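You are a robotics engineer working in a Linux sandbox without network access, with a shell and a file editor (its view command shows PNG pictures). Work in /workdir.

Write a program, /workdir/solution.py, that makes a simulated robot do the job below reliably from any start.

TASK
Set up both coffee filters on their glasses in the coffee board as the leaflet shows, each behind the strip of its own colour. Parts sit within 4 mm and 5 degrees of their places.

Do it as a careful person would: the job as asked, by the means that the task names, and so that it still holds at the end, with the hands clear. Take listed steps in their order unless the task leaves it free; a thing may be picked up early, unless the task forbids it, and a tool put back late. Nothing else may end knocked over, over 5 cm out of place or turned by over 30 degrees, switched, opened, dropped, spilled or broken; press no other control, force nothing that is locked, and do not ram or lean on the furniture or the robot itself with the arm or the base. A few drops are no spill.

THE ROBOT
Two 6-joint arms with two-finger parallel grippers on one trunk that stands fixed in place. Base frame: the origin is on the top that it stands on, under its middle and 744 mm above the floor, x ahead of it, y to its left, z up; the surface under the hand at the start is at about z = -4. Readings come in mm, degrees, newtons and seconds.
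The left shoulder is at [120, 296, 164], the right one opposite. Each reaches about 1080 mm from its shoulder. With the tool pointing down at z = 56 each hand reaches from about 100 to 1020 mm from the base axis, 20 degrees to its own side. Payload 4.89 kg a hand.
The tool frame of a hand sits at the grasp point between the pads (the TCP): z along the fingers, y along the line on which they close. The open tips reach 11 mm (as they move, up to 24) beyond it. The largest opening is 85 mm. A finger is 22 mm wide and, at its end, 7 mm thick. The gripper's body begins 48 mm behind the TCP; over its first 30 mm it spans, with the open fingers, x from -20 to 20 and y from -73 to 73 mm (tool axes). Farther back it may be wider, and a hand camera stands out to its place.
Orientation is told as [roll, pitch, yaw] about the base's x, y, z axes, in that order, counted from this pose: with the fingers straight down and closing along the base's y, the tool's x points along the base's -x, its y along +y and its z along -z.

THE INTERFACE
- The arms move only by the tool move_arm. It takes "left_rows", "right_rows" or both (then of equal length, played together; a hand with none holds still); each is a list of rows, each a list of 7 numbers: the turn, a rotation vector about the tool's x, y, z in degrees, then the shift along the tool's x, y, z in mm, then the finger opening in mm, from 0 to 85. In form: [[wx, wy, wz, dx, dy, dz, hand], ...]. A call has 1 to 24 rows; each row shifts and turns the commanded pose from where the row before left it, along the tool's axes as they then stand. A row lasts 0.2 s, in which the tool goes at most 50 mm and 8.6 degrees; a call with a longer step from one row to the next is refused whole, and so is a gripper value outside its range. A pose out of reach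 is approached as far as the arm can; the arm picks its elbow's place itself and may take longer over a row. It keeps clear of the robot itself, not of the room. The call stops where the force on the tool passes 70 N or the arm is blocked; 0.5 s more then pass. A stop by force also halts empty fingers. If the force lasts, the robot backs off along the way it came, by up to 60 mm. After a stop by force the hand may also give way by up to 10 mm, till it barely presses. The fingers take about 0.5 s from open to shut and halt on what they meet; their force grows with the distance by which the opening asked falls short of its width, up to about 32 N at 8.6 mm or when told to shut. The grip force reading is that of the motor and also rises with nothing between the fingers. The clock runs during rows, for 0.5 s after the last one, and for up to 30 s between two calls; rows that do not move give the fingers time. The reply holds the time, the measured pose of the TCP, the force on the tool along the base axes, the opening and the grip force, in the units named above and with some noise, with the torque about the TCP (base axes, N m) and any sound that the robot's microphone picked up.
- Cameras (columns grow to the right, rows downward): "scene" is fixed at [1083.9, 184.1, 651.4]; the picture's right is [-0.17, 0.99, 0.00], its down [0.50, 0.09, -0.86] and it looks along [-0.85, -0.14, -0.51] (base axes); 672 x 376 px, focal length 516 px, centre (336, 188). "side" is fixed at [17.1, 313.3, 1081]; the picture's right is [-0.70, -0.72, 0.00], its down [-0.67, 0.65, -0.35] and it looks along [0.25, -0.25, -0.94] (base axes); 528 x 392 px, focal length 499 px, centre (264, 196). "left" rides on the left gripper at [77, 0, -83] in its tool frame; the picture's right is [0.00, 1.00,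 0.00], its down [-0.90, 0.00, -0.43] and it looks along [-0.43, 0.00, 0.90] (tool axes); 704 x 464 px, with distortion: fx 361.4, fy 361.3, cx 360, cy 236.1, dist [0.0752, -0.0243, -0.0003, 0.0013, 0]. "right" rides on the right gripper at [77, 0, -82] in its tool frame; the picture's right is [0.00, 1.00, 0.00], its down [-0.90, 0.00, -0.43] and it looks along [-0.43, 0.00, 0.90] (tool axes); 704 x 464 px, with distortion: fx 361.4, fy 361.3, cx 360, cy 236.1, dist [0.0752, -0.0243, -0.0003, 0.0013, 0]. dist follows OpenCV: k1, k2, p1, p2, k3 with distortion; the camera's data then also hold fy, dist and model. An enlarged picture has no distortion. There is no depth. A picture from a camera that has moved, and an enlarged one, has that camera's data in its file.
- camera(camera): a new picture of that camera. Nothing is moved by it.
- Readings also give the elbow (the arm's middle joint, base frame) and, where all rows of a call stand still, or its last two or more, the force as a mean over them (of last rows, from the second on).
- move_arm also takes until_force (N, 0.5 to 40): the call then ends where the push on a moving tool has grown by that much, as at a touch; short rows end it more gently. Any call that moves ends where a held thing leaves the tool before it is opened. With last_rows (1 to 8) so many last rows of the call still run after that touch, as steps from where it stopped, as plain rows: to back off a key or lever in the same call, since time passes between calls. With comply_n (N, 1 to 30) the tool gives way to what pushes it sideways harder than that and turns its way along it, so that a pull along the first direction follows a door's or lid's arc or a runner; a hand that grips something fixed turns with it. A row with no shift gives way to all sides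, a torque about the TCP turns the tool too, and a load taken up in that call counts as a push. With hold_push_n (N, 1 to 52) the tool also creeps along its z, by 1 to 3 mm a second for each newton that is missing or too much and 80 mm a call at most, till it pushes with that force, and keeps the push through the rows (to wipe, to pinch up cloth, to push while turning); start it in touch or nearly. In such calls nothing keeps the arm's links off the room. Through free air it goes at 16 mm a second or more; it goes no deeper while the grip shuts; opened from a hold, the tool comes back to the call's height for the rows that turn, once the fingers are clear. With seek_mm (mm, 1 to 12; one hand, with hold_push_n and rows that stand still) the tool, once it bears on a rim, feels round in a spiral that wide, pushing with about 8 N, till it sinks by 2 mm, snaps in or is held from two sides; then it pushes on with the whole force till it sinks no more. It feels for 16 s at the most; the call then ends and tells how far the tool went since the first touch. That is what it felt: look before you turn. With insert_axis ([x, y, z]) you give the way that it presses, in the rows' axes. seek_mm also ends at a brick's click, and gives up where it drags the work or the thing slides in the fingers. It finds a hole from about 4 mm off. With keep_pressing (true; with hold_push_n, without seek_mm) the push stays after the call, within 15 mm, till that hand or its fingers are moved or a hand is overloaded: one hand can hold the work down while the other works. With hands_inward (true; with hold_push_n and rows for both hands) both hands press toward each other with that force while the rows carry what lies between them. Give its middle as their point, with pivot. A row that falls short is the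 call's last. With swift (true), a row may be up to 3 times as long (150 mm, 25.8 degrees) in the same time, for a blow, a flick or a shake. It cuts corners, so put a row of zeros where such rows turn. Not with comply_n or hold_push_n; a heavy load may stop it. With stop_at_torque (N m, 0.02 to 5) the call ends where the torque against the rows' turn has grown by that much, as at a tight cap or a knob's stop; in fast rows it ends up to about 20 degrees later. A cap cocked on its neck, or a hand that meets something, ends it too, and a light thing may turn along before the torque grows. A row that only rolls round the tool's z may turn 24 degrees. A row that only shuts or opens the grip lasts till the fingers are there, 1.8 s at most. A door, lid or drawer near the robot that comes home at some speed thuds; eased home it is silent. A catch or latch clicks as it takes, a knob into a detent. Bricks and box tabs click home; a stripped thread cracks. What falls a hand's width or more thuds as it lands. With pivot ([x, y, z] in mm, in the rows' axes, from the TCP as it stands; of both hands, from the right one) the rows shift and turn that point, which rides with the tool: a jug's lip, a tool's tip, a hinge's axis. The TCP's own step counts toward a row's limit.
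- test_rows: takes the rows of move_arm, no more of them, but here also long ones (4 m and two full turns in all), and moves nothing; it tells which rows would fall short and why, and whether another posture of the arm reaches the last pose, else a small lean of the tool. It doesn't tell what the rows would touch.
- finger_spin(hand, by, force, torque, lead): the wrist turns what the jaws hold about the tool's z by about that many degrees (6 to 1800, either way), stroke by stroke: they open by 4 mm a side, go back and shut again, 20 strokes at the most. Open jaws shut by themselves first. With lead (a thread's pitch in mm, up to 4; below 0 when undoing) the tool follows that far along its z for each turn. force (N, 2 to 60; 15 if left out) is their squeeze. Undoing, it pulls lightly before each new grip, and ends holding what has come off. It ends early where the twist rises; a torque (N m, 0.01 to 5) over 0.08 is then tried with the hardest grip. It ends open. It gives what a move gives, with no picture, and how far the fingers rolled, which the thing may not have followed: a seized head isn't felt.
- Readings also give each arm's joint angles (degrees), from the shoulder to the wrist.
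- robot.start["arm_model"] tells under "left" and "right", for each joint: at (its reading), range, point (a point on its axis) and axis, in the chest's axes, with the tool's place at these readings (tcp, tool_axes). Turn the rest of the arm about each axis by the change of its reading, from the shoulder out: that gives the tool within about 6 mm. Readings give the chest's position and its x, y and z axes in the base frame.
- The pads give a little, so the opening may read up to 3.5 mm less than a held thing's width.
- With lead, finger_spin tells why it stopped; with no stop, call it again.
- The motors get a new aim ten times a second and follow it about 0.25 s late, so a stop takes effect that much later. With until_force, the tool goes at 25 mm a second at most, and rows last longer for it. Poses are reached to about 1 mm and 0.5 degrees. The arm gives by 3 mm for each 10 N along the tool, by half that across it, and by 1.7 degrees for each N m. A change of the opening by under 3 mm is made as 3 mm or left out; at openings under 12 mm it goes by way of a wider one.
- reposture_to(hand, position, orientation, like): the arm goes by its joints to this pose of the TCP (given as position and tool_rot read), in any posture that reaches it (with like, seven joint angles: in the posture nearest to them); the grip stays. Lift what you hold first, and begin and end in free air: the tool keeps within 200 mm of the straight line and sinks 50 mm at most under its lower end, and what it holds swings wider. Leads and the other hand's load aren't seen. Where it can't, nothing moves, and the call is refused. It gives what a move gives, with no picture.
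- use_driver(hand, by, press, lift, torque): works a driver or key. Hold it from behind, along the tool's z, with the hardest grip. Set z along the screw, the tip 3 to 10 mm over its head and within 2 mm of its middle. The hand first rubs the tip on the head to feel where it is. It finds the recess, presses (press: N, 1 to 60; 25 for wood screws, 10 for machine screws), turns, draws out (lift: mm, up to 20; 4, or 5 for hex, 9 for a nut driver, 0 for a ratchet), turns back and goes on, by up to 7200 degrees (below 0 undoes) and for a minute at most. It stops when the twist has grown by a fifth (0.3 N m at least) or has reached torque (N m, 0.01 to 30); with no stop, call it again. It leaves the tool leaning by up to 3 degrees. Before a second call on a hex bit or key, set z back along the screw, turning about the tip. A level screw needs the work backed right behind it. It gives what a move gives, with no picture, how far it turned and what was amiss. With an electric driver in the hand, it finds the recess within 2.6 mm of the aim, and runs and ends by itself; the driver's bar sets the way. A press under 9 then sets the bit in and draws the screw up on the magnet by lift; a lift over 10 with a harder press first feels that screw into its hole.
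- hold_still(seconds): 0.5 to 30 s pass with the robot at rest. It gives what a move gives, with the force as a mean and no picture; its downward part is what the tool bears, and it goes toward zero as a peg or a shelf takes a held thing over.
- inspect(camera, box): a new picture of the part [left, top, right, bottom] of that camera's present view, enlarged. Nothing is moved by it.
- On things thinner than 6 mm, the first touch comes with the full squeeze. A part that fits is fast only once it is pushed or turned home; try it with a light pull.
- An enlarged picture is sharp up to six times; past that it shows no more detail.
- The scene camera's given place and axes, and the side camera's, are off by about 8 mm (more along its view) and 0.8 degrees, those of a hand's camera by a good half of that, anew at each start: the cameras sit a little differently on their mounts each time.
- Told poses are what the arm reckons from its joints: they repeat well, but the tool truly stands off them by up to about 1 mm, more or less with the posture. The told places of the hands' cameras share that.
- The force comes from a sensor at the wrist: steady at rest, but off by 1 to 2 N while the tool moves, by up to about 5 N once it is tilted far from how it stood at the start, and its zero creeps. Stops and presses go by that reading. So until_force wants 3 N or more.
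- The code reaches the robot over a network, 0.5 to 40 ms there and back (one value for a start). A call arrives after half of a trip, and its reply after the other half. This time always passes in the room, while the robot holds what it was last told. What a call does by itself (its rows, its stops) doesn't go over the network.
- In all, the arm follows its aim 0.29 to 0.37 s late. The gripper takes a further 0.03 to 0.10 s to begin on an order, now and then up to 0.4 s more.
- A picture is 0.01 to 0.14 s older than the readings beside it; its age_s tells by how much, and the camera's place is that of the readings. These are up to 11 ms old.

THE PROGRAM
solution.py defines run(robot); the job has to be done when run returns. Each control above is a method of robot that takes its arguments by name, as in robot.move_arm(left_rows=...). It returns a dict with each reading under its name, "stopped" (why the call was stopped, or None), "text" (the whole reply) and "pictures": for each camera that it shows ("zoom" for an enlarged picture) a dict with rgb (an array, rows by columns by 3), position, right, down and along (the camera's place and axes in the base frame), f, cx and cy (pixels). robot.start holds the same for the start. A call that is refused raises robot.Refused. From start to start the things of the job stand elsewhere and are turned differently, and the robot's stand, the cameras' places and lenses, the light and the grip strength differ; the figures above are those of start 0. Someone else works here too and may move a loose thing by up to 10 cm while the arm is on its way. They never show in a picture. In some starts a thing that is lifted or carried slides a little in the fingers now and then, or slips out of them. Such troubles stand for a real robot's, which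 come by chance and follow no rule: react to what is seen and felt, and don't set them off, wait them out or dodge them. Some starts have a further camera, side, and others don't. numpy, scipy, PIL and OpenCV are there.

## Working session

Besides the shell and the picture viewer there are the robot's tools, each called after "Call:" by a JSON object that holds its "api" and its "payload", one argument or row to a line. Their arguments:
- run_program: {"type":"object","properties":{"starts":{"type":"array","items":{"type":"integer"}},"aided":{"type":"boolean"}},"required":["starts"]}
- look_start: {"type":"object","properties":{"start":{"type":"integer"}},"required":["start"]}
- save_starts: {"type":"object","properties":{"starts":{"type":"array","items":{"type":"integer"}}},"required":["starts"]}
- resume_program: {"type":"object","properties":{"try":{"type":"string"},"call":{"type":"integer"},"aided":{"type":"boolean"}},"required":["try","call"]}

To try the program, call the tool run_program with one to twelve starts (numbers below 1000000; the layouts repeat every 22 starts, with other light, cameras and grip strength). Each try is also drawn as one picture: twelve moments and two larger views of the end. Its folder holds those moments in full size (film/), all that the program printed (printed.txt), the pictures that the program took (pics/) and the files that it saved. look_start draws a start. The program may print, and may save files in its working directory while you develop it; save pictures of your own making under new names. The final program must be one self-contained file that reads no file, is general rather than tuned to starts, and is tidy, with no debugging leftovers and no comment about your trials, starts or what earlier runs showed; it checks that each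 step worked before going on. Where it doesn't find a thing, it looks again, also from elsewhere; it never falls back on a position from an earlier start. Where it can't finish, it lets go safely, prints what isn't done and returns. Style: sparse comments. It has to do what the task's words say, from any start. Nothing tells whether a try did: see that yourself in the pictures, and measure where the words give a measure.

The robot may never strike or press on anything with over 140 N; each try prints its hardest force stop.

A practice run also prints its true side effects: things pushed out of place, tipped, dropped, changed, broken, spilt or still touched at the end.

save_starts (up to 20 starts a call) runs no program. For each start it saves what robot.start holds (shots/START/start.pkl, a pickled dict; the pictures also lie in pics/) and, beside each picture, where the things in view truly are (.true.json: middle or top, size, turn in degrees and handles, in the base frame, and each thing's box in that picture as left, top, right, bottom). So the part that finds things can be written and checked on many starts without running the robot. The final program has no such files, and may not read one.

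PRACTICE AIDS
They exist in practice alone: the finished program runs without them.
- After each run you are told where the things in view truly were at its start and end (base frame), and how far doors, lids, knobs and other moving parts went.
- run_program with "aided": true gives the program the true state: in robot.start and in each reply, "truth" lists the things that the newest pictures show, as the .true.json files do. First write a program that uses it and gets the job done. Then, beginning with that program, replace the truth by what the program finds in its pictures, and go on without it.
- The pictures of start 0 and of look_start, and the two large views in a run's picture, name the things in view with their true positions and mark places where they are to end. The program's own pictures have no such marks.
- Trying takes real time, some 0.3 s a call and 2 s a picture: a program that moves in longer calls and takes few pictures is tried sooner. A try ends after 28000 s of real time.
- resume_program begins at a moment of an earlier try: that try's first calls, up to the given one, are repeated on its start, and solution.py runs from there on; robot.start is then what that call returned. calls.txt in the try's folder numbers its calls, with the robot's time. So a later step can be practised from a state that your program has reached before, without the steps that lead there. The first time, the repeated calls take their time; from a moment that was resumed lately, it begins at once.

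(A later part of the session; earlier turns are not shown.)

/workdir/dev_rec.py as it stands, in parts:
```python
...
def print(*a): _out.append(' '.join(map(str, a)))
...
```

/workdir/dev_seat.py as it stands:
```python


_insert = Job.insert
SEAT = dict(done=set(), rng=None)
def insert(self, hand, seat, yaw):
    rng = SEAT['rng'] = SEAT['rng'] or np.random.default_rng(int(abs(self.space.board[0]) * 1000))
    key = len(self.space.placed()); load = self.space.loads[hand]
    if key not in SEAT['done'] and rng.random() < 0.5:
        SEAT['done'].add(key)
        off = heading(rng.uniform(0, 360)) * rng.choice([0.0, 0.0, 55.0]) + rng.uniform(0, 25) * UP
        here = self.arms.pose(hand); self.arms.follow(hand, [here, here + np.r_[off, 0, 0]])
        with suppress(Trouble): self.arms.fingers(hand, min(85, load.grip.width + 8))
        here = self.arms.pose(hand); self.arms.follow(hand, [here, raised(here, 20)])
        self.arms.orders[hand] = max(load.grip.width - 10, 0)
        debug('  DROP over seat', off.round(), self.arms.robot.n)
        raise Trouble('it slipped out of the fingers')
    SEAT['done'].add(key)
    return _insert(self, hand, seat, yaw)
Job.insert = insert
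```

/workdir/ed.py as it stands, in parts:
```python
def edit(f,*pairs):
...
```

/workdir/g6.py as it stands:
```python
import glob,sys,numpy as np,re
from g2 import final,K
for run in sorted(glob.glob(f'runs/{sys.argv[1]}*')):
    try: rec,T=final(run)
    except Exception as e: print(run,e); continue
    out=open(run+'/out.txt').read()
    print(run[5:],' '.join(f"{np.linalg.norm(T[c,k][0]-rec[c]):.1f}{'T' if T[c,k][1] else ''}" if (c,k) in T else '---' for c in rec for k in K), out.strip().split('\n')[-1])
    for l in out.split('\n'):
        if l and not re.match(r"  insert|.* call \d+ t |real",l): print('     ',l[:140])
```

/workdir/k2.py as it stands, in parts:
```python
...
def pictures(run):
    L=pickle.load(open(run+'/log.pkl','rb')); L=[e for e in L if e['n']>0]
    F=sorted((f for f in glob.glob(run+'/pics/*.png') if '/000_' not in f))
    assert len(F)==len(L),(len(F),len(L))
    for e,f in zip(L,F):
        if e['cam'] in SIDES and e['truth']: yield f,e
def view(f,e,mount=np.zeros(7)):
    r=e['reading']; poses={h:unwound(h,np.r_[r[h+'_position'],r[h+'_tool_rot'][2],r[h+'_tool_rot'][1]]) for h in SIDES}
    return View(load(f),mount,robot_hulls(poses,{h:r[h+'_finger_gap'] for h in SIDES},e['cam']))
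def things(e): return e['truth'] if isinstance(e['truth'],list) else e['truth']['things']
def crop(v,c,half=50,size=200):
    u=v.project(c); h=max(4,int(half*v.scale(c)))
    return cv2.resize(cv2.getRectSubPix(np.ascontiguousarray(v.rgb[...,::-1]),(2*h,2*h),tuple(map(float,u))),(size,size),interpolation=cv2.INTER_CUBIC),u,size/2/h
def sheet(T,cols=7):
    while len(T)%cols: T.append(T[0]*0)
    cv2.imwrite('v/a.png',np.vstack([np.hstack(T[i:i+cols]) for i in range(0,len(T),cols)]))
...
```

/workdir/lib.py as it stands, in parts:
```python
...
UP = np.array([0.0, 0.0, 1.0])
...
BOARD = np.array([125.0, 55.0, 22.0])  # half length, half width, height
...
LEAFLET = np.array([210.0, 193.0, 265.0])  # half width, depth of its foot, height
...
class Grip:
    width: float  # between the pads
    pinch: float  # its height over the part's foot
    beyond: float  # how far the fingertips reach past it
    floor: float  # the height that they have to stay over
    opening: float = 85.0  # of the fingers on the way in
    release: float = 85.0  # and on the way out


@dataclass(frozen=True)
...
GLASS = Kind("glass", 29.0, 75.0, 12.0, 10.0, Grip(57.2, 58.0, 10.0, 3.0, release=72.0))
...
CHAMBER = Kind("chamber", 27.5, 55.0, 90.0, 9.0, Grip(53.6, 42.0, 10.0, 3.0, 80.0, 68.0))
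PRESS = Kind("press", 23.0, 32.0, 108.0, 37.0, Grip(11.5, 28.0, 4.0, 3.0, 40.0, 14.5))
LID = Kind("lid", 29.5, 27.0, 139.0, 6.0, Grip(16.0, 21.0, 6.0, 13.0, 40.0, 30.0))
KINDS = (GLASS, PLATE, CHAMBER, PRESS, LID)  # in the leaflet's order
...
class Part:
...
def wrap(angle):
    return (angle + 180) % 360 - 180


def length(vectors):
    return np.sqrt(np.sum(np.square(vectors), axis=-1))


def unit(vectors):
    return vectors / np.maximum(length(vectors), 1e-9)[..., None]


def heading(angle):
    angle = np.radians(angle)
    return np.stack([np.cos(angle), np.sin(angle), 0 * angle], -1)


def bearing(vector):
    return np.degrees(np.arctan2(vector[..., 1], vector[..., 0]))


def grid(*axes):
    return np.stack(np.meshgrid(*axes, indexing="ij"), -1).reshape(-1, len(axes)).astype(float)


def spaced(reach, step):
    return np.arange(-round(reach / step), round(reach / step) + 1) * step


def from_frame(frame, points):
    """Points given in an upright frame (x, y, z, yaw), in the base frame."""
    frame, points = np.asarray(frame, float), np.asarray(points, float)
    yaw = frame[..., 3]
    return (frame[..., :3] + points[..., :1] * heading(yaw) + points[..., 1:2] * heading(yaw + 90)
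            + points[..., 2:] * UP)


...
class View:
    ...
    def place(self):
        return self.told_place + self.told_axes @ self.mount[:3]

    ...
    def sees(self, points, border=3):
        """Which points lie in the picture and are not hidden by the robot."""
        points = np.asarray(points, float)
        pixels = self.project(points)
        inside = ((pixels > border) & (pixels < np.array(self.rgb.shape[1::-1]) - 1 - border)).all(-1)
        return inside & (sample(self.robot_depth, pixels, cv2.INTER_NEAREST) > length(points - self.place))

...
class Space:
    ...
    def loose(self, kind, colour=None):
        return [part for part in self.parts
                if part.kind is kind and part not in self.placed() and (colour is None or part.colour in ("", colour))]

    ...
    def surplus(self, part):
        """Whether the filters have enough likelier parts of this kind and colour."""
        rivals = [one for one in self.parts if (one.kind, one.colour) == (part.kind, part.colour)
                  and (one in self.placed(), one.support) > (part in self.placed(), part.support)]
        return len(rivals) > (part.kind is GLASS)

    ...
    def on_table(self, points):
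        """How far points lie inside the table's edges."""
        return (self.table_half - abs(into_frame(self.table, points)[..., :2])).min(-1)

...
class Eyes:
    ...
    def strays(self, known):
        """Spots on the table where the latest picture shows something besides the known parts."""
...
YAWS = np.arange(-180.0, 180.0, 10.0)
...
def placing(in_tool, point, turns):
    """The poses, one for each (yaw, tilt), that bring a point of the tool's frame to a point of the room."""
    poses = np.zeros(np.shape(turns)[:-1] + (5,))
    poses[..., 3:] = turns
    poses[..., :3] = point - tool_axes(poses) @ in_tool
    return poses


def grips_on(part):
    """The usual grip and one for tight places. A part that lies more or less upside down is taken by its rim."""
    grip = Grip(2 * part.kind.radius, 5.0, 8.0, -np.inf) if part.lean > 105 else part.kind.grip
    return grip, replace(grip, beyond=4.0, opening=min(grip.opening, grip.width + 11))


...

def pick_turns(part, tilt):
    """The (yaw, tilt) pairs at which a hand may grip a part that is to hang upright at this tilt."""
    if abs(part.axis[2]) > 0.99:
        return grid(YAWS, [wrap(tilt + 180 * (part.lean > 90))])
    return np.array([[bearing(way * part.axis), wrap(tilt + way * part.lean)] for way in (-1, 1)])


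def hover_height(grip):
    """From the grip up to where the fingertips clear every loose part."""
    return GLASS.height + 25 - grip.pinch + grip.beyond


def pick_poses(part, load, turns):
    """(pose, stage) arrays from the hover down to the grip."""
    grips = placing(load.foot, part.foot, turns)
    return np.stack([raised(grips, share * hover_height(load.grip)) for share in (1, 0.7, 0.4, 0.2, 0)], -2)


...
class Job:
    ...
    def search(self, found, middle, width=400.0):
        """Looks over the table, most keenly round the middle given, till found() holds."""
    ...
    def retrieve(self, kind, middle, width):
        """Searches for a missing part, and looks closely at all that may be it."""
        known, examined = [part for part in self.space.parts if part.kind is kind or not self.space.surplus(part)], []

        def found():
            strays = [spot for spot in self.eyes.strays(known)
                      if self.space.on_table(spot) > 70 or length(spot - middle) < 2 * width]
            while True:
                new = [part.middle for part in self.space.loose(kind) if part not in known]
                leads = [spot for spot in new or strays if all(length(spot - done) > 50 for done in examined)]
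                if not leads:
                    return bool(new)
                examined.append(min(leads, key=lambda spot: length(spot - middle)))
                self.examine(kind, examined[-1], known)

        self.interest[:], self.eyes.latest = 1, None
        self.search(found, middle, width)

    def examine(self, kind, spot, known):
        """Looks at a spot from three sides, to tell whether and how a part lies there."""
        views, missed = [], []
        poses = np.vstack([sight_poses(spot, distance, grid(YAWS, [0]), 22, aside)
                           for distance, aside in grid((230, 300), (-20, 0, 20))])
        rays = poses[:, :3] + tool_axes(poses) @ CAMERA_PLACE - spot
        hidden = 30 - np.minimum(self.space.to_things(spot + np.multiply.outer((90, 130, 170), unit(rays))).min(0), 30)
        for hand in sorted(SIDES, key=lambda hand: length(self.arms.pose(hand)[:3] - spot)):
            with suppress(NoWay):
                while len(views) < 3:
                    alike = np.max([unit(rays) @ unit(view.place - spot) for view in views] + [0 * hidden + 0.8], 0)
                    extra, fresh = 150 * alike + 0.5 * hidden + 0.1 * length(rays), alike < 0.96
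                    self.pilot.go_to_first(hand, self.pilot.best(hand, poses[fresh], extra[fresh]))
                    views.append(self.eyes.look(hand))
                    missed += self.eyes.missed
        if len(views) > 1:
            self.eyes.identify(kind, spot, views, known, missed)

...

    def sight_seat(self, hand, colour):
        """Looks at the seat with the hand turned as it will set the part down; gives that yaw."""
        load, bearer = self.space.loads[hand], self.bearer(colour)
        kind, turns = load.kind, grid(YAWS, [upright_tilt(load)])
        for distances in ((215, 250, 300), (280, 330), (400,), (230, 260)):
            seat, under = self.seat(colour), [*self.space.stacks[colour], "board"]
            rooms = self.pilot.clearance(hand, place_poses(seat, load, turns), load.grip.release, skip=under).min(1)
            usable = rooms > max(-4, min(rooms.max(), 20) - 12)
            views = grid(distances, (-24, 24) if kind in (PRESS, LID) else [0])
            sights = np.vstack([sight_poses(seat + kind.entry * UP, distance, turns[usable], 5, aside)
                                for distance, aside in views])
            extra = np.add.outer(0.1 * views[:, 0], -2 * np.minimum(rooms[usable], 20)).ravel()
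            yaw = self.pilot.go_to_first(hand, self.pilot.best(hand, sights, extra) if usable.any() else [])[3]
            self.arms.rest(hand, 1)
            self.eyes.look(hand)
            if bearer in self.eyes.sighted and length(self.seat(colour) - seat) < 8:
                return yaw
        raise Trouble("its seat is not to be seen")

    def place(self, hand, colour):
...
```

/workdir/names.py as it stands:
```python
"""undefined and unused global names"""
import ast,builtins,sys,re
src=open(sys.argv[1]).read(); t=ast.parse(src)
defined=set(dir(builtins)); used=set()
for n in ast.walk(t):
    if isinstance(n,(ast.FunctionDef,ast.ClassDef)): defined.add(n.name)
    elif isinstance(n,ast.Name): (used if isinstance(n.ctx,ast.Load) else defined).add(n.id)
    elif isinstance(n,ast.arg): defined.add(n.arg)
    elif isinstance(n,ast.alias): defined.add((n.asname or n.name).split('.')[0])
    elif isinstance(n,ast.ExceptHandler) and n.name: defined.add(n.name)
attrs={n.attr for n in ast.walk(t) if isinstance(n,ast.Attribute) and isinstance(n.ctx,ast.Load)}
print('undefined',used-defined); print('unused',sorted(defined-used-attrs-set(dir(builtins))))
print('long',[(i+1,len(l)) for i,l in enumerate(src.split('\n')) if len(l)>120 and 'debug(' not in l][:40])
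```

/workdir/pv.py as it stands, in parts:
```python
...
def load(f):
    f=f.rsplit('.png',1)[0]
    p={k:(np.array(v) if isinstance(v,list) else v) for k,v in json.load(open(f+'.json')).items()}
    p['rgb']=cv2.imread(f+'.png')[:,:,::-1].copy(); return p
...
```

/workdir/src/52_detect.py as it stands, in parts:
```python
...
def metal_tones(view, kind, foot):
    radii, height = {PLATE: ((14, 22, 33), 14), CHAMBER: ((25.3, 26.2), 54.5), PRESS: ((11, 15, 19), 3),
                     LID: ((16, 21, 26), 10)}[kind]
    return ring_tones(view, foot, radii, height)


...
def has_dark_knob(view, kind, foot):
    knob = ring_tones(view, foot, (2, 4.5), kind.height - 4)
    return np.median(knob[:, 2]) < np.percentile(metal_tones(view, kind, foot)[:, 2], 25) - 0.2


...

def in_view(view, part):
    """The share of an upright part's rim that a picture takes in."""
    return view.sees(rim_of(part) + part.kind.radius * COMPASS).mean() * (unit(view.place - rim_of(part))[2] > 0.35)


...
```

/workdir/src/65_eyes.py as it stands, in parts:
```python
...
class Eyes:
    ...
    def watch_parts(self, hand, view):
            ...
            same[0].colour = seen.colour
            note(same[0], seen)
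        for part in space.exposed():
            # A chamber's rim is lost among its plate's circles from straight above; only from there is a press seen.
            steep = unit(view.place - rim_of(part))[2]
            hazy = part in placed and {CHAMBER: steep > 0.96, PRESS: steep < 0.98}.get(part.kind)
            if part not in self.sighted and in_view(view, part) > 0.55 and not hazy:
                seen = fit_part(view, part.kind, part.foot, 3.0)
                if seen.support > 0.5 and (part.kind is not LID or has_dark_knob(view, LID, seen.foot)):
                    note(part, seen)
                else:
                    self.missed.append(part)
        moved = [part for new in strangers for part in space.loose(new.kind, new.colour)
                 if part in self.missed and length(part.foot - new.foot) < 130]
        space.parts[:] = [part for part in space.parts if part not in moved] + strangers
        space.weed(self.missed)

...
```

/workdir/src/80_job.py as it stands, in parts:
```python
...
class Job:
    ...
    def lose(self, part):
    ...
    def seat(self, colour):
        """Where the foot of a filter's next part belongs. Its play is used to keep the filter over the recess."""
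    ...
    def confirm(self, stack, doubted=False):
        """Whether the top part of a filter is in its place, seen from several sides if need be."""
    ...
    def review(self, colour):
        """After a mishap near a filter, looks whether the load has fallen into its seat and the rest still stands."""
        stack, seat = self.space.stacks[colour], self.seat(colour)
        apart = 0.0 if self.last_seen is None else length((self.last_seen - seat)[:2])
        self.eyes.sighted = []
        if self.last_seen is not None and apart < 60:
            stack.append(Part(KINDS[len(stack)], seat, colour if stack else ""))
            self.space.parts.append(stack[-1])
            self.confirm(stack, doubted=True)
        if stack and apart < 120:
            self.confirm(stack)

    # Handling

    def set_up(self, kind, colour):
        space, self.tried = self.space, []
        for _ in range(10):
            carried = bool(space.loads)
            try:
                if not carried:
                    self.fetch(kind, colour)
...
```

Call:
{"api": "run_program", "payload": {
  "starts": [330,331,332,333],
  "aided": true
}}

```text
start 330: the program ran to its end; ended at 455 s after 343 calls; force stops 0; side effects: none; picture: runs/030_start330/film.png
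truly, at the start (base frame, mm): coffee glass middle [368.0, 145.0, 33.0], turned -76.0 degrees; silver filter plate middle [242.0, -385.0, 6.0], turned -151.0 degrees; silver filter chamber middle [356.0, 295.0, 23.0], turned 79.0 degrees; silver filter press middle [138.0, -85.0, 12.0], turned -169.0 degrees; silver filter lid middle [220.0, 442.0, 9.0], turned 133.0 degrees; coffee glass middle [383.0, -256.0, 33.0], turned -69.0 degrees; gold filter plate middle [211.0, 178.0, 6.0], turned -83.0 degrees; gold filter chamber middle [483.0, -300.0, 23.0], turned 77.0 degrees; gold filter press middle [102.0, 179.0, 12.0], turned 83.0 degrees; gold filter lid middle [224.0, -287.0, 9.0], turned 101.0 degrees; coffee filter leaflet middle [587.0, 64.0, 128.0], turned -98.0 degrees; coffee board middle [292.0, -54.0, 7.0], turned -84.0 degrees
truly, at the end (base frame, mm): coffee glass middle [285.0, 10.0, 45.0], turned -10.0 degrees; silver filter plate middle [284.0, 10.0, 84.0], turned 159.0 degrees; silver filter chamber middle [285.0, 10.0, 113.0], turned 139.0 degrees; silver filter press middle [285.0, 10.0, 120.0], turned 179.0 degrees; silver filter lid middle [284.0, 10.0, 148.0], turned -148.0 degrees; coffee glass middle [298.0, -120.0, 45.0], turned -59.0 degrees; gold filter plate middle [299.0, -119.0, 84.0], turned -93.0 degrees; gold filter chamber middle [298.0, -119.0, 113.0], turned 57.0 degrees; gold filter press middle [298.0, -120.0, 120.0], turned -154.0 degrees; gold filter lid middle [298.0, -118.0, 148.0], turned 105.0 degrees; coffee board middle [292.0, -54.0, 7.0], turned -84.0 degrees; coffee filter leaflet middle [587.0, 64.0, 128.0], turned -98.0 degrees

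start 331: the program ran to its end; ended at 698 s after 531 calls; force stops 0; side effects: none; picture: runs/030_start331/film.png
truly, at the start (base frame, mm): coffee glass middle [249.0, 225.0, 33.0], turned -47.0 degrees; silver filter plate middle [135.0, -275.0, 6.0], turned 121.0 degrees; silver filter chamber middle [395.0, 290.0, 23.0], turned -64.0 degrees; silver filter press middle [399.0, -157.0, 11.0], turned -19.0 degrees; silver filter lid middle [241.0, 327.0, 9.0], turned 105.0 degrees; coffee glass middle [431.0, -45.0, 33.0], turned -57.0 degrees; gold filter plate middle [376.0, 108.0, 6.0], turned -110.0 degrees; gold filter chamber middle [516.0, -266.0, 23.0], turned -153.0 degrees; gold filter press middle [93.0, 215.0, 11.0], turned -162.0 degrees; gold filter lid middle [325.0, -324.0, 9.0], turned -145.0 degrees; coffee filter leaflet middle [586.0, 53.0, 128.0], turned -77.0 degrees; coffee board middle [242.0, -19.0, 6.0], turned -80.0 degrees
truly, at the end (base frame, mm): coffee glass middle [252.0, -82.0, 45.0], turned 30.0 degrees; silver filter plate middle [231.0, 45.0, 84.0], turned 112.0 degrees; silver filter chamber middle [230.0, 45.0, 113.0], turned -177.0 degrees; silver filter press middle [229.0, 45.0, 119.0], turned 2.0 degrees; silver filter lid middle [230.0, 45.0, 148.0], turned 104.0 degrees; coffee glass middle [231.0, 45.0, 45.0], turned -52.0 degrees; gold filter plate middle [253.0, -82.0, 84.0], turned -28.0 degrees; gold filter chamber middle [253.0, -83.0, 113.0], turned 156.0 degrees; gold filter press middle [441.0, -130.0, 11.0], turned -178.0 degrees; gold filter lid middle [252.0, -83.0, 148.0], turned 177.0 degrees; coffee board middle [242.0, -19.0, 6.0], turned -80.0 degrees; coffee filter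 leaflet middle [586.0, 53.0, 128.0], turned -77.0 degrees

start 332: the program ran to its end; ended at 678 s after 492 calls; force stops 0; side effects: none; picture: runs/030_start332/film.png
truly, at the start (base frame, mm): coffee glass middle [281.0, 137.0, 31.0], turned -57.0 degrees; silver filter plate middle [451.0, -212.0, 4.0], turned 68.0 degrees; silver filter chamber middle [377.0, 170.0, 21.0], turned -24.0 degrees; silver filter press middle [389.0, -453.0, 9.0], turned 38.0 degrees; silver filter lid middle [236.0, 422.0, 7.0], turned 80.0 degrees; coffee glass middle [276.0, -275.0, 31.0], turned 13.0 degrees; gold filter plate middle [148.0, 150.0, 4.0], turned -66.0 degrees; gold filter chamber middle [442.0, -89.0, 21.0], turned 40.0 degrees; gold filter press middle [274.0, 302.0, 9.0], turned 128.0 degrees; gold filter lid middle [371.0, -349.0, 7.0], turned 97.0 degrees; coffee filter leaflet middle [628.0, 18.0, 126.0], turned -85.0 degrees; coffee board middle [297.0, -56.0, 4.0], turned -81.0 degrees
truly, at the end (base frame, mm): coffee glass middle [288.0, 8.0, 43.0], turned 12.0 degrees; silver filter plate middle [287.0, 9.0, 82.0], turned 49.0 degrees; silver filter chamber middle [377.0, 170.0, 21.0], turned -24.0 degrees; silver filter press middle [389.0, -453.0, 9.0], turned 38.0 degrees; silver filter lid middle [236.0, 422.0, 7.0], turned 80.0 degrees; coffee glass middle [308.0, -120.0, 43.0], turned -46.0 degrees; gold filter plate middle [140.0, -90.0, 4.0], turned -154.0 degrees; gold filter chamber middle [442.0, -89.0, 21.0], turned 40.0 degrees; gold filter press middle [274.0, 302.0, 9.0], turned 128.0 degrees; gold filter lid middle [371.0, -349.0, 7.0], turned 97.0 degrees; coffee board middle [297.0, -56.0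, 4.0], turned -81.0 degrees

start 333: the program ran to its end; ended at 666 s after 479 calls; force stops 0; side effects: none; picture: runs/030_start333/film.png
truly, at the start (base frame, mm): coffee glass middle [395.0, 44.0, 32.0], turned -97.0 degrees; silver filter plate middle [-45.0, -337.0, 5.0], turned -13.0 degrees; silver filter chamber middle [130.0, 218.0, 22.0], turned -39.0 degrees; silver filter press middle [204.0, -398.0, 11.0], turned 74.0 degrees; silver filter lid middle [15.0, 120.0, 8.0], turned 72.0 degrees; coffee glass middle [229.0, -285.0, 32.0], turned -1.0 degrees; gold filter plate middle [216.0, 357.0, 5.0], turned 159.0 degrees; gold filter chamber middle [290.0, -197.0, 22.0], turned 156.0 degrees; gold filter press middle [340.0, 199.0, 11.0], turned 109.0 degrees; gold filter lid middle [128.0, -311.0, 8.0], turned -154.0 degrees; coffee filter leaflet middle [522.0, -148.0, 127.0], turned -110.0 degrees
truly, at the end (base frame, mm): coffee glass middle [210.0, 12.0, 44.0], turned 169.0 degrees; silver filter plate middle [211.0, 13.0, 83.0], turned -53.0 degrees; silver filter chamber middle [211.0, 13.0, 112.0], turned -32.0 degrees; silver filter press middle [210.0, 12.0, 119.0], turned 62.0 degrees; silver filter lid middle [211.0, 13.0, 147.0], turned 120.0 degrees; coffee glass middle [181.0, -114.0, 44.0], turned -69.0 degrees; gold filter plate middle [181.0, -114.0, 83.0], turned 89.0 degrees; gold filter chamber middle [180.0, -114.0, 112.0], turned 96.0 degrees; gold filter press middle [13.0, -91.0, 11.0], turned 61.0 degrees; gold filter lid middle [180.0, -114.0, 147.0], turned -110.0 degrees; coffee board middle [195.0, -51.0, 6.0], turned -104.0 degrees; coffee filter leaflet middle [522.0, -148.0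, 127.0], turned -110.0 degrees
```

```bash
cd /workdir && python g6.py 030 | grep -v -e test_rows -e "heard: thud" | sed 's/: it slipped out of the fingers//' | cut -c1-120 | head -90
```

```text
030_start330 0.7 1.4 0.7 0.7 1.4 1.6 0.4 0.9 1.6 1.0 real 430 cpu 43
        DROP over seat [ 0.  0. 13.] 63
      The glass of the silver filter.
        confirm True True glass 0.94
        DROP over seat [0. 0. 1.] 151
      The plate of the gold filter.
        confirm True True plate 0.79
        DROP over seat [ 0.  0. 16.] 271
      The press of the gold filter.
        confirm True True press 0.84
        DROP over seat [ 0.  0. 19.] 329
      The lid of the gold filter.
        confirm True True lid 0.94
030_start331 0.3 0.3 0.7 1.7 0.7 1.6 1.1 0.3 --- 1.3 real 696 cpu 97
        DROP over seat [0. 0. 6.] 59
      The glass of the silver filter.
        confirm True True glass 0.92
        DROP over seat [ 0.  0. 23.] 89
      The glass of the gold filter.
        confirm True True glass 0.91
        DROP over seat [ -4. -55.  16.] 142
      The plate of the gold filter.
        confirm False True plate 0.0
        examined [ 233. -167.   17.] 3 -> [ 264. -164.   17.] 32  0.89
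        pick [ 264. -164.   17.] [ 0.09 -0.53  0.84] 0.89 [('left', [-80.0, 32.0])] 176
        put_down 0 190
        DROP over seat [-36.  42.  12.] 243
      The chamber of the silver filter.
        confirm False True chamber 0.0
        examined [138. 124.  16.] 3 -> [123. 128.  21.] 90  0.54
        pick [123. 128.  21.] [ 0.73 -0.69  0.  ] 0.54 [('right', [137.0, 10.0])] 281
        put_down 100 292
        examined [399.  62.  16.] 3 -> [390.  33.  22.] 88  0.62
        pick [390.  33.  22.] [ 0.34 -0.94  0.03] 0.62 [('right', [-70.0, 48.0])] 313
        put_down -40 324
        examined [379.  30.  22.] 3 -> [380.  30.  23.] 0  0.8
        DROP over seat [ 0.  0. 15.] 392
      The chamber of the gold filter.
        confirm True True chamber 0.82
        DROP over seat [ 51. -20.  24.] 455
      The press of the gold filter.
        confirm True True press 0.7
        DROP over seat [ 0.  0. 15.] 515
      The lid of the gold filter.
        confirm True True lid 0.88
030_start332 1.2 0.8 --- --- --- 0.9 3.5T --- --- --- real 699 cpu 113
      The glass of the silver filter: it is not where it was.
        DROP over seat [ 16. -53.   3.] 147
      The plate of the gold filter.
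        confirm False True plate 0.0
        blocked [0. 0.] [-0.3 -0.7  5.9] [12. 14.]
        blocked [-0.5 -1. ] [0.2 0.7 5.3] [ 3. -0.]
        blocked [-1.5 -0.5] [-0.6 -0.2  5.3] [-10.   5.]
        blocked [-1. -2.] [0.2 0.6 5.1] [ 13. -12.]
        blocked [-2.  -1.5] [-1.  0.  6.] [ 38. -10.]
        blocked [-3. -1.] [0.7 0.5 5.2] [19.  0.]
        blocked [-4.  -1.5] [ 1.3 -0.4  5.9] [-11.   6.]
      The plate of the gold filter: it does not go home.
        blocked [0. 0.] [-0.9 -0.3  6. ] [24. -1.]
        blocked [-1.5  0. ] [-0.9 -0.5  6.1] [24.  8.]
        blocked [-2.5 -0.5] [0.6 0.  5.9] [25. -2.]
        blocked [-3.5  0. ] [0.3 1.  5.4] [ 1. -1.]
        blocked [-4. -1.] [ 0.4 -0.7  5.6] [16.  6.]
        blocked [-4.  1.] [-0.3 -0.2  5.4] [  1. -27.]
        blocked [-4.   2.5] [-1.   0.4  6.7] [  1. -19.]
      The plate of the gold filter: it does not go home.
        put_down 0 321
      The plate of the gold filter: it is not where it was.
        examined [ 385. -425.   15.] 3 -> [ 399. -443.   17.] 43  0.15
        examined [142. -93.   4.] 3 -> [141. -94.   2.] 178  0.86
      The plate of the gold filter: it is not where it was.
        examined [139. -94.   4.] 3 -> [141. -95.   2.] 179  0.89
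        pick [141. -95.   2.] [ 0.   -0.01 -1.  ] 0.89 [('left', [-60.0, 40.0])] 376
        put_down -139 389
        examined [140. -88.   4.] 3 -> [139. -89.   2.] 178  0.84
      The plate of the gold filter: it is not where it was.
        examined [138. -88.   4.] 3 -> [139. -89.   3.] 179  0.83
      The plate of the gold filter: it is not where it was.
        examined [143. -88.   4.] 3 -> [139. -89.   3.] 179  0.83
        pick [139. -89.   3.] [ 0.    0.01 -1.  ] 0.83 [('left', [-100.0, 40.0])] 443
        put_down -141 453
        examined [143. -88.   4.] 3 -> [139. -90.   2.] 179  0.84
        pick [139. -90.   2.] [ 0.   -0.02 -1.  ] 0.84 [('left', [50.0, -40.0])] 471
        put_down 139 482
      Stopped: the plate of the gold filter could not be set up. Not in place: the plate of the gold filter, the chamber
030_start333 0.7 1.0 1.0 0.7 1.0 1.7 1.7 0.7 --- 0.7 real 620 cpu 79
        DROP over seat [45. 31. 21.] 55
      The glass of the silver filter.
        confirm False True glass 0.0
        examined [262.  13.  17.] 3 -> [256.  43.  54.] 0  0.61
```

```bash
cd /workdir && cat > m4.py <<'E'
from k2 import *
T={0:[],1:[]}
for run in sorted(glob.glob('runs/030*')+glob.glob('runs/029*')+glob.glob('runs/024*')):
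  for f,e in pictures(run):
    ch=[t for t in things(e) if 'chamber' in t['name'] and t['centre'][2]>100]
    if not ch or e['where'][-3] not in ('confirm','sight_seat','release'): continue
    v=view(f,e)
    for t in ch:
        c=np.array(t['centre'])+[0,0,22]; near=[q['name'].split()[-1] for q in things(e) if length(np.array(q['centre'])-c)<25]
        if unit(v.place-c)[2]>0.975 and 'lid' not in near and v.sees(c) and e['tag'].split()[-1] in('press','lid'):
            im=crop(v,c,36,170)[0]; cv2.putText(im,f"{run[-3:]} {e['n']} {e['where'][-3]}",(3,14),0,.45,(0,255,255)); T['press' in near].append(im)
print(len(T[0]),len(T[1])); A=T[0][-8:]
while len(A)<8: A.append(A[0]*0)
sheet(A+T[1][::max(1,len(T[1])//16)][:16],8)
E
python m4.py
```

```text
10 20
```

View /workdir/v/a.png

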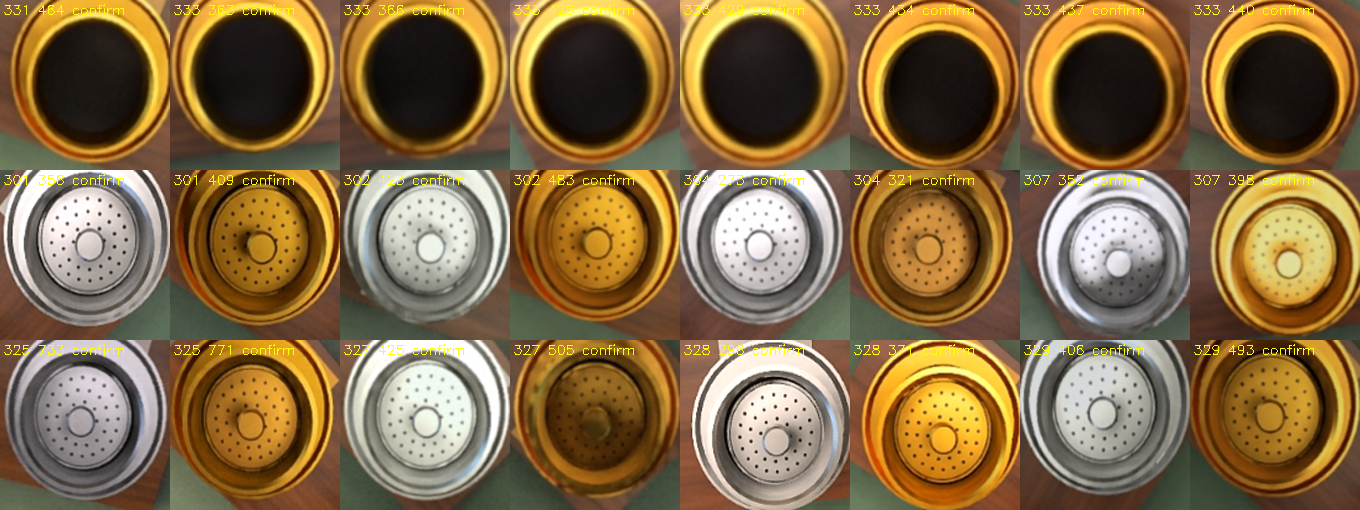

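```bash
cd /workdir && sed -i 's/im=crop(v,c,36,170).*/foot=c-[0,0,31.5]; T["press" in near].append((round(float(np.median(metal_tones(v,PRESS,foot)[:,2])),2),round(float(np.median(metal_tones(v,PRESS,foot)[:,2])-np.median(metal_tones(v,CHAMBER,foot-18*UP)[:,2])),2)))/; /^print(len/,$d' m4.py; sed -i "s/glob.glob('runs\/024\*')/glob.glob('runs\/02[234]*')/" m4.py; cat >> m4.py <<'E'
for k in T:
    A=np.array(T[k]); print(k,len(A),np.sort(A[:,0])[[0,1,2,-3,-2,-1]],np.sort(A[:,1])[[0,1,2,-3,-2,-1]])
E
python m4.py
```

```text
0 10 [-1.8  -1.75 -1.74 -1.66 -1.62 -1.61] [-1.89 -1.83 -1.72 -1.47 -1.42 -1.35]
1 41 [-0.64 -0.22 -0.07  0.84  0.89  0.95] [-0.14 -0.1  -0.07  0.58  0.63  0.72]
```

```bash
cd /workdir && cat > e.py <<'E'
from ed import edit
edit('src/52_detect.py',
('''def in_view(view, part):''','''def tops_filter(view, part):
    """A chamber's circles may pass for those of a press or a lid. But a press hides the coffee, and a lid has its knob."""
    if part.kind is PRESS:
        rim = metal_tones(view, CHAMBER, part.foot - (PRESS.seat - CHAMBER.seat) * UP)
        return np.median(metal_tones(view, PRESS, part.foot)[:, 2]) > np.median(rim[:, 2]) - 0.7
    return part.kind is not LID or has_dark_knob(view, LID, part.foot)


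def in_view(view, part):'''))
edit('src/65_eyes.py',
("(part.kind is not LID or has_dark_knob(view, LID, seen.foot))","(part not in placed or tops_filter(view, seen))"))
edit('src/80_job.py',
(("        stack, seat = self.space.stacks[colour], self.seat(colour)\n        apart","    # Handling"),'''        space, stack, seat = self.space, self.space.stacks[colour], self.seat(colour)
        kind, known, self.eyes.sighted = KINDS[len(stack)], list(space.parts), []
        apart = 0.0 if self.last_seen is None else length((self.last_seen - seat)[:2])
        if self.last_seen is not None and apart < 60:
            stack.append(Part(kind, seat, "" if kind is GLASS else colour))
            space.parts.append(stack[-1])
            self.confirm(stack, doubted=True)
        if stack and apart < 120:
            self.confirm(stack)
        for part in space.loose(kind):
            if part not in known:
                self.lose(part)  # a mere glimpse does not tell which way up it has landed

'''))
E
python e.py; ./build.sh dev_rec.py dev_seat.py; python g6.py 030_start333 | grep -v -e test_rows -e "heard: thud" | sed 's/: it slipped out of the fingers//' | cut -c1-120 | head -50
```

```text
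030_start333 0.7 1.0 1.0 0.7 1.0 1.7 1.7 0.7 --- 0.7 real 620 cpu 79
        DROP over seat [45. 31. 21.] 55
      The glass of the silver filter.
        confirm False True glass 0.0
        examined [262.  13.  17.] 3 -> [256.  43.  54.] 0  0.61
        pick [256.  43.  54.] [ 0.   -0.01  1.  ] 0.61 [('left', [110.0, 0.0])] 86
        put_down 1 97
        DROP over seat [0. 0. 5.] 154
      The glass of the gold filter.
        confirm True True glass 0.92
      The plate of the silver filter: the fingers did not close on it.
      The plate of the silver filter: it is not where it was.
        examined [-118. -391.    5.] 3 -> [-118. -392.    5.] 2  0.77
        DROP over seat [ 0.  0. 24.] 274
      The chamber of the silver filter.
        confirm True True chamber 0.77
        DROP over seat [0. 0. 3.] 301
      The chamber of the gold filter.
        confirm True True chamber 0.79
        DROP over seat [ 0.  0. 19.] 330
      The press of the silver filter.
        confirm True True press 0.83
        DROP over seat [-55.   4.   3.] 357
      The press of the gold filter.
        confirm True True press 0.68
        DROP over seat [ 0.  0. 17.] 393
      The lid of the silver filter.
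        confirm True True lid 0.8
        DROP over seat [-21.  51.  21.] 420
      The lid of the gold filter.
        confirm False True lid 0.0
```

Call:
{"api": "run_program", "payload": {
  "starts": [331,333,334,335],
  "aided": true
}}

```text
start 331: the program ran to its end; ended at 984 s after 628 calls; force stops 0; side effects: none; picture: runs/031_start331/film.png
truly, at the start (base frame, mm): coffee glass middle [249.0, 225.0, 33.0], turned -47.0 degrees; silver filter plate middle [135.0, -275.0, 6.0], turned 121.0 degrees; silver filter chamber middle [395.0, 290.0, 23.0], turned -64.0 degrees; silver filter press middle [399.0, -157.0, 11.0], turned -19.0 degrees; silver filter lid middle [241.0, 327.0, 9.0], turned 105.0 degrees; coffee glass middle [431.0, -45.0, 33.0], turned -57.0 degrees; gold filter plate middle [376.0, 108.0, 6.0], turned -110.0 degrees; gold filter chamber middle [516.0, -266.0, 23.0], turned -153.0 degrees; gold filter press middle [93.0, 215.0, 11.0], turned -162.0 degrees; gold filter lid middle [325.0, -324.0, 9.0], turned -145.0 degrees; coffee filter leaflet middle [586.0, 53.0, 128.0], turned -77.0 degrees; coffee board middle [242.0, -19.0, 6.0], turned -80.0 degrees
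truly, at the end (base frame, mm): coffee glass middle [252.0, -82.0, 45.0], turned 53.0 degrees; silver filter plate middle [230.0, 44.0, 84.0], turned 112.0 degrees; silver filter chamber middle [230.0, 45.0, 113.0], turned 15.0 degrees; silver filter press middle [473.0, 88.0, 22.0], turned -64.0 degrees; silver filter lid middle [241.0, 327.0, 9.0], turned 105.0 degrees; coffee glass middle [231.0, 45.0, 45.0], turned -27.0 degrees; gold filter plate middle [252.0, -83.0, 84.0], turned -70.0 degrees; gold filter chamber middle [252.0, -83.0, 113.0], turned -95.0 degrees; gold filter press middle [93.0, 215.0, 11.0], turned -162.0 degrees; gold filter lid middle [325.0, -324.0, 9.0], turned -145.0 degrees

start 333: the program ran to its end; ended at 1000 s after 594 calls; force stops 0; side effects: none; picture: runs/031_start333/film.png
truly, at the start (base frame, mm): coffee glass middle [395.0, 44.0, 32.0], turned -97.0 degrees; silver filter plate middle [-45.0, -337.0, 5.0], turned -13.0 degrees; silver filter chamber middle [130.0, 218.0, 22.0], turned -39.0 degrees; silver filter press middle [204.0, -398.0, 11.0], turned 74.0 degrees; silver filter lid middle [15.0, 120.0, 8.0], turned 72.0 degrees; coffee glass middle [229.0, -285.0, 32.0], turned -1.0 degrees; gold filter plate middle [216.0, 357.0, 5.0], turned 159.0 degrees; gold filter chamber middle [290.0, -197.0, 22.0], turned 156.0 degrees; gold filter press middle [340.0, 199.0, 11.0], turned 109.0 degrees; gold filter lid middle [128.0, -311.0, 8.0], turned -154.0 degrees; coffee filter leaflet middle [522.0, -148.0, 127.0], turned -110.0 degrees
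truly, at the end (base frame, mm): coffee glass middle [212.0, 11.0, 44.0], turned 160.0 degrees; silver filter plate middle [211.0, 11.0, 83.0], turned -74.0 degrees; silver filter chamber middle [130.0, 218.0, 22.0], turned -39.0 degrees; silver filter press middle [204.0, -398.0, 11.0], turned 74.0 degrees; silver filter lid middle [15.0, 120.0, 8.0], turned 72.0 degrees; coffee glass middle [179.0, -114.0, 44.0], turned 19.0 degrees; gold filter plate middle [188.0, -51.0, 33.0], turned 110.0 degrees; gold filter chamber middle [290.0, -197.0, 22.0], turned 156.0 degrees; gold filter press middle [340.0, 199.0, 11.0], turned 109.0 degrees; gold filter lid middle [128.0, -311.0, 8.0], turned -154.0 degrees; coffee board middle [195.0, -51.0, 6.0], turned -104.0 degrees

start 334: the program ran to its end; ended at 567 s after 422 calls; force stops 0; side effects: none; picture: runs/031_start334/film.png
truly, at the start (base frame, mm): coffee glass middle [364.0, 183.0, 37.0], turned -118.0 degrees; silver filter plate middle [187.0, -279.0, 10.0], turned 150.0 degrees; silver filter chamber middle [407.0, -50.0, 27.0], turned -172.0 degrees; silver filter press middle [97.0, -78.0, 15.0], turned -36.0 degrees; silver filter lid middle [222.0, 396.0, 13.0], turned 36.0 degrees; coffee glass middle [443.0, -162.0, 37.0], turned 99.0 degrees; gold filter plate middle [25.0, 240.0, 10.0], turned 16.0 degrees; gold filter chamber middle [421.0, -312.0, 27.0], turned -2.0 degrees; gold filter press middle [89.0, 145.0, 15.0], turned 4.0 degrees; gold filter lid middle [382.0, -428.0, 13.0], turned 32.0 degrees; coffee filter leaflet middle [573.0, 98.0, 132.0], turned -85.0 degrees; coffee board middle [254.0, -3.0, 10.0], turned -84.0 degrees
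truly, at the end (base frame, mm): coffee glass middle [247.0, 61.0, 49.0], turned -83.0 degrees; silver filter plate middle [247.0, 62.0, 88.0], turned 12.0 degrees; silver filter chamber middle [248.0, 62.0, 117.0], turned -8.0 degrees; silver filter press middle [248.0, 63.0, 123.0], turned -56.0 degrees; silver filter lid middle [247.0, 62.0, 152.0], turned 127.0 degrees; coffee glass middle [260.0, -68.0, 49.0], turned 129.0 degrees; gold filter plate middle [261.0, -68.0, 88.0], turned 42.0 degrees; gold filter chamber middle [261.0, -68.0, 117.0], turned -104.0 degrees; gold filter press middle [261.0, -67.0, 123.0], turned 102.0 degrees; gold filter lid middle [261.0, -67.0, 152.0], turned -8.0 degrees; coffee board middle [254.0, -3.0, 10.0], turned -84.0 degrees; coffee filter leaflet middle [573.0, 98.0, 132.0], turned -85.0 degrees

start 335: the program ran to its end; ended at 461 s after 376 calls; force stops 0; side effects: none; picture: runs/031_start335/film.png
truly, at the start (base frame, mm): coffee glass middle [340.0, 76.0, 31.0], turned -133.0 degrees; silver filter plate middle [97.0, -253.0, 4.0], turned 135.0 degrees; silver filter chamber middle [103.0, 212.0, 21.0], turned -175.0 degrees; silver filter press middle [1.0, -122.0, 9.0], turned -157.0 degrees; silver filter lid middle [440.0, 347.0, 7.0], turned -40.0 degrees; coffee glass middle [260.0, -184.0, 31.0], turned -98.0 degrees; gold filter plate middle [194.0, 425.0, 4.0], turned -48.0 degrees; gold filter chamber middle [355.0, -123.0, 21.0], turned 108.0 degrees; gold filter press middle [413.0, 219.0, 9.0], turned -142.0 degrees; gold filter lid middle [231.0, -413.0, 7.0], turned -130.0 degrees; coffee filter leaflet middle [551.0, -74.0, 126.0], turned -94.0 degrees; coffee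 board middle [201.0, -5.0, 4.0], turned -94.0 degrees
truly, at the end (base frame, mm): coffee glass middle [205.0, 61.0, 43.0], turned -116.0 degrees; silver filter plate middle [205.0, 61.0, 82.0], turned 95.0 degrees; silver filter chamber middle [205.0, 62.0, 111.0], turned 143.0 degrees; silver filter press middle [206.0, 62.0, 117.0], turned -78.0 degrees; silver filter lid middle [205.0, 61.0, 146.0], turned -41.0 degrees; coffee glass middle [196.0, -69.0, 43.0], turned -57.0 degrees; gold filter plate middle [195.0, -69.0, 82.0], turned -43.0 degrees; gold filter chamber middle [196.0, -69.0, 111.0], turned 28.0 degrees; gold filter press middle [196.0, -70.0, 117.0], turned -166.0 degrees; gold filter lid middle [196.0, -69.0, 146.0], turned 90.0 degrees; coffee board middle [201.0, -5.0, 4.0], turned -94.0 degrees; coffee filter leaflet middle [551.0, -74.0, 126.0], turned -94.0 degrees
```

```bash
cd /workdir && python g6.py 031 | grep -v -e test_rows -e "heard: thud" -e "slipped out" -e "True True [gcl]" -e "True True plate" -e "seat \[ *-*0\. *-*0\." | cut -c1-110 | head -70
```

```text
031_start331 0.3 1.2 0.7 --- --- 1.6 1.3 1.3 --- --- real 855 cpu 126
        DROP over seat [ 18. -52.  10.] 141
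        confirm False True plate 0.0
        examined [ 274. -205.    6.] 3 -> [ 275. -204.    6.] 1  0.9
      The plate of the gold filter: the fingers did not close on it.
      The plate of the gold filter: it is not where it was.
        DROP over seat [55.  5.  8.] 296
        confirm False True press 0.0
        examined [617. 558.  17.] 3 -> [610. 583.  17.] 83  0.24
        examined [ 744. -176.   17.] 3 -> [ 757. -207.   22.] 64  0.26
        examined [619. 557.  17.] 3 -> [647. 532.  13.] 98  0.25
      Stopped: the press of the silver filter is nowhere to be seen. Not in place: the press of the silver fil
031_start333 1.7 1.1 --- --- --- 0.3 --- --- --- --- real 922 cpu 218
        DROP over seat [-55.  -6.  14.] 55
        confirm False True glass 0.0
        examined [147. -39.  17.] 3 -> [156.   4.  54.] 1  0.61
        examined [156.   4.  54.] 3 -> [156.   4.  54.] 1  0.62
        pick [156.   4.  54.] [0.01 0.01 1.  ] 0.62 [('left', [-40.0, 0.0])] 95
        put_down 0 106
        DROP over seat [ 9. 54. 21.] 224
        confirm False True plate 0.0
        examined [178. -43.  17.] 3 -> [189. -52.  33.] 16  0.75
      The plate of the gold filter: there is no room for the fingers.
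        examined [171. -35.  17.] 3 -> [188. -51.  33.] 15  0.71
      The plate of the gold filter: there is no room for the fingers.
        examined [173. -41.  16.] 3 -> [189. -51.  32.] 15  0.79
      The plate of the gold filter: there is no room for the fingers.
        examined [171. -34.  17.] 3 -> [188. -51.  33.] 17  0.72
      The plate of the gold filter: there is no room for the fingers.
        examined [171. -29.  17.] 3 -> [188. -51.  32.] 15  0.69
      The plate of the gold filter: there is no room for the fingers.
        examined [194. -60.  17.] 3 -> [189. -51.  33.] 16  0.72
      The plate of the gold filter: there is no room for the fingers.
        examined [172. -39.  17.] 3 -> [188. -51.  33.] 16  0.7
      The plate of the gold filter: there is no room for the fingers.
        examined [171. -34.  17.] 3 -> [188. -51.  33.] 16  0.75
      The plate of the gold filter: there is no room for the fingers.
        examined [179. -38.  17.] 3 -> [189. -51.  33.] 16  0.77
      The plate of the gold filter: there is no room for the fingers.
      Stopped: the plate of the gold filter could not be set up. Not in place: the plate of the gold filter, t
031_start334 0.7 0.4 0.9 1.6 0.4 0.9 0.4 0.4 0.7 0.7 real 535 cpu 65
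        DROP over seat [-50. -24.  12.] 169
        confirm False True chamber 0.0
        examined [142. 121.  21.] 3 -> [119. 119.  25.] 88  0.55
        put_down 0 215
        pick [119. 119.  25.] [-0.94 -0.33  0.03] 0.55 [('left', [19.0, -18.0])] 222
        put_down 70 237
031_start335 1.3 1.3 2.2 2.2 1.3 1.0 1.7 1.0 0.5 1.0 real 453 cpu 53
        confirm True True press 0.57
        confirm True False press 0.57
        confirm True True press 0.86
        DROP over seat [ 54. -10.  17.] 308
        confirm False True lid 0.0
        examined [418. -93.   7.] 3 -> [418. -93.   7.] 1  0.92
```

```bash
cd /workdir && cat > m4.py <<'E'
from k2 import *
T=[]
for f,e in pictures('runs/031_start331'):
    if e['n']>300:
        c=[t for t in things(e) if 'silver filter press' in t['name']]
        v=view(f,e); p=np.array([473,88,22.])
        if v.sees(p,20) and len(T)<14:
            print(e['n'],[(t['centre'],t['tilt']) for t in c],v.place.round())
            im=crop(v,p,70)[0]; cv2.putText(im,f"{e['n']} {e['where'][-3]}",(3,14),0,.5,(0,255,255)); T.append(im)
sheet(T)
E
python m4.py | head -5
```

```text
301 [([473.0, 88.0, 22.0], 60)] [225.  61. 337.]
304 [([473.0, 88.0, 22.0], 60)] [224.  65. 407.]
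309 [([473.0, 88.0, 22.0], 60)] [220.  31. 337.]
312 [([473.0, 88.0, 22.0], 60)] [216.  29. 406.]
318 [([473.0, 88.0, 22.0], 60)] [345.  37. 535.]
```

View /workdir/v/a.png

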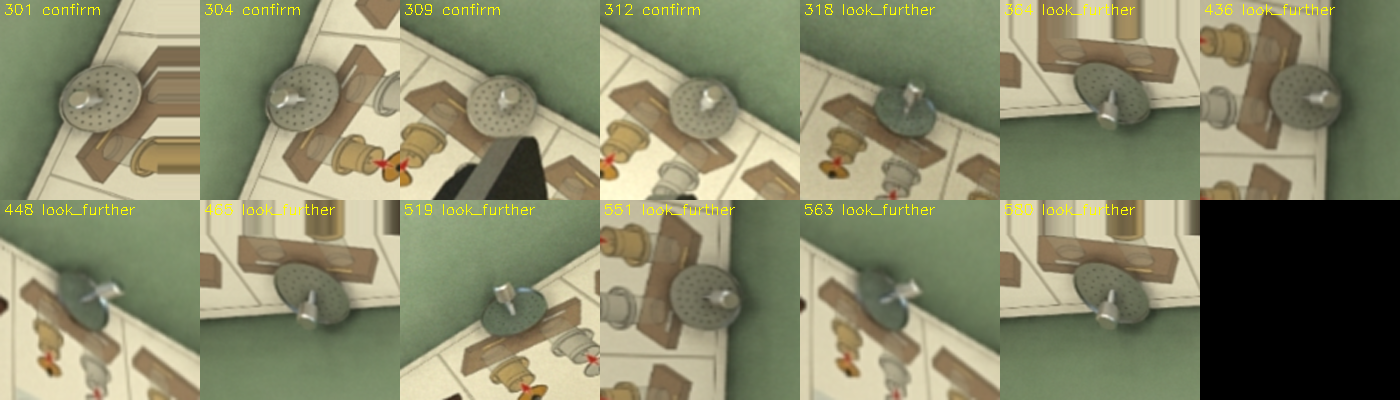

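```bash
cd /workdir && cat > e.py <<'E'
from ed import edit
edit('src/10_head.py',
("""    release: float = 85.0  # and on the way out
""","""    release: float = 85.0  # and on the way out
    skew: float = 8.0  # how far the part's axis may lean toward a pad
"""))
edit('src/75_grasp.py',
("    return grip, replace(grip, beyond=4.0, opening=min(grip.opening, grip.width + 11))",
 "    return grip, replace(grip, beyond=4.0, opening=min(grip.opening, grip.width + 11)), replace(grip, skew=19.0)"),
("The usual grip and one for tight places.","The usual grip and two for tight places."),
(("    if abs(part.axis[2]) > 0.99:","def hover_height"),'''    yaws = bearing(part.axis) + YAWS
    yaws = yaws[abs(heading(yaws + 90) @ part.axis) < np.sin(np.radians(grip.skew))]
    return np.c_[yaws, wrap(tilt + np.degrees(np.arctan2(heading(yaws) @ part.axis, part.axis[2])))]


'''),
("def pick_turns(part, tilt):","def pick_turns(part, grip, tilt):"),
("    grips = placing(load.foot, part.foot, turns)\n","    pinch = load.grip.pinch\n    grips = placing(load.foot + pinch * load.axis, part.foot + pinch * part.axis, turns)\n"))
edit('src/80_job.py',
("pick_turns(part, tilt)","pick_turns(part, grip, tilt)"),
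(("        known, examined = [part for","    def examine("),'''        space, examined = self.space, []
        known = [part for part in space.parts if part.kind is kind or not space.surplus(part)]

        def follow_up(spots):
            while True:
                new = [part.middle for part in space.loose(kind) if part not in known]
                leads = [spot for spot in new or spots if all(length(spot - done) > 50 for done in examined)]
                if not leads:
                    return bool(new)
                examined.append(min(leads, key=lambda spot: length(spot - middle)))
                self.examine(kind, examined[-1], known)

        def found():
            return follow_up([spot for spot in self.eyes.strays(known)
                              if space.on_table(spot) > 70 or length(spot - middle) < 2 * width])

        self.interest[:], self.eyes.latest = 1, None
        if not self.search(found, middle, width):
            # A part does not stand out against the leaflet's pictures.
            follow_up(from_frame(space.leaflet, grid(spaced(LEAFLET[0], 52), [-15], [BOARD[2]])))

'''))
E
python e.py; ./build.sh dev_rec.py dev_seat.py; python names.py lib.py
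```

```text
undefined {'debug'}
unused ['_']
long [(691, 123), (874, 122), (884, 125), (922, 121), (1300, 121), (1326, 121), (1330, 121)]
```

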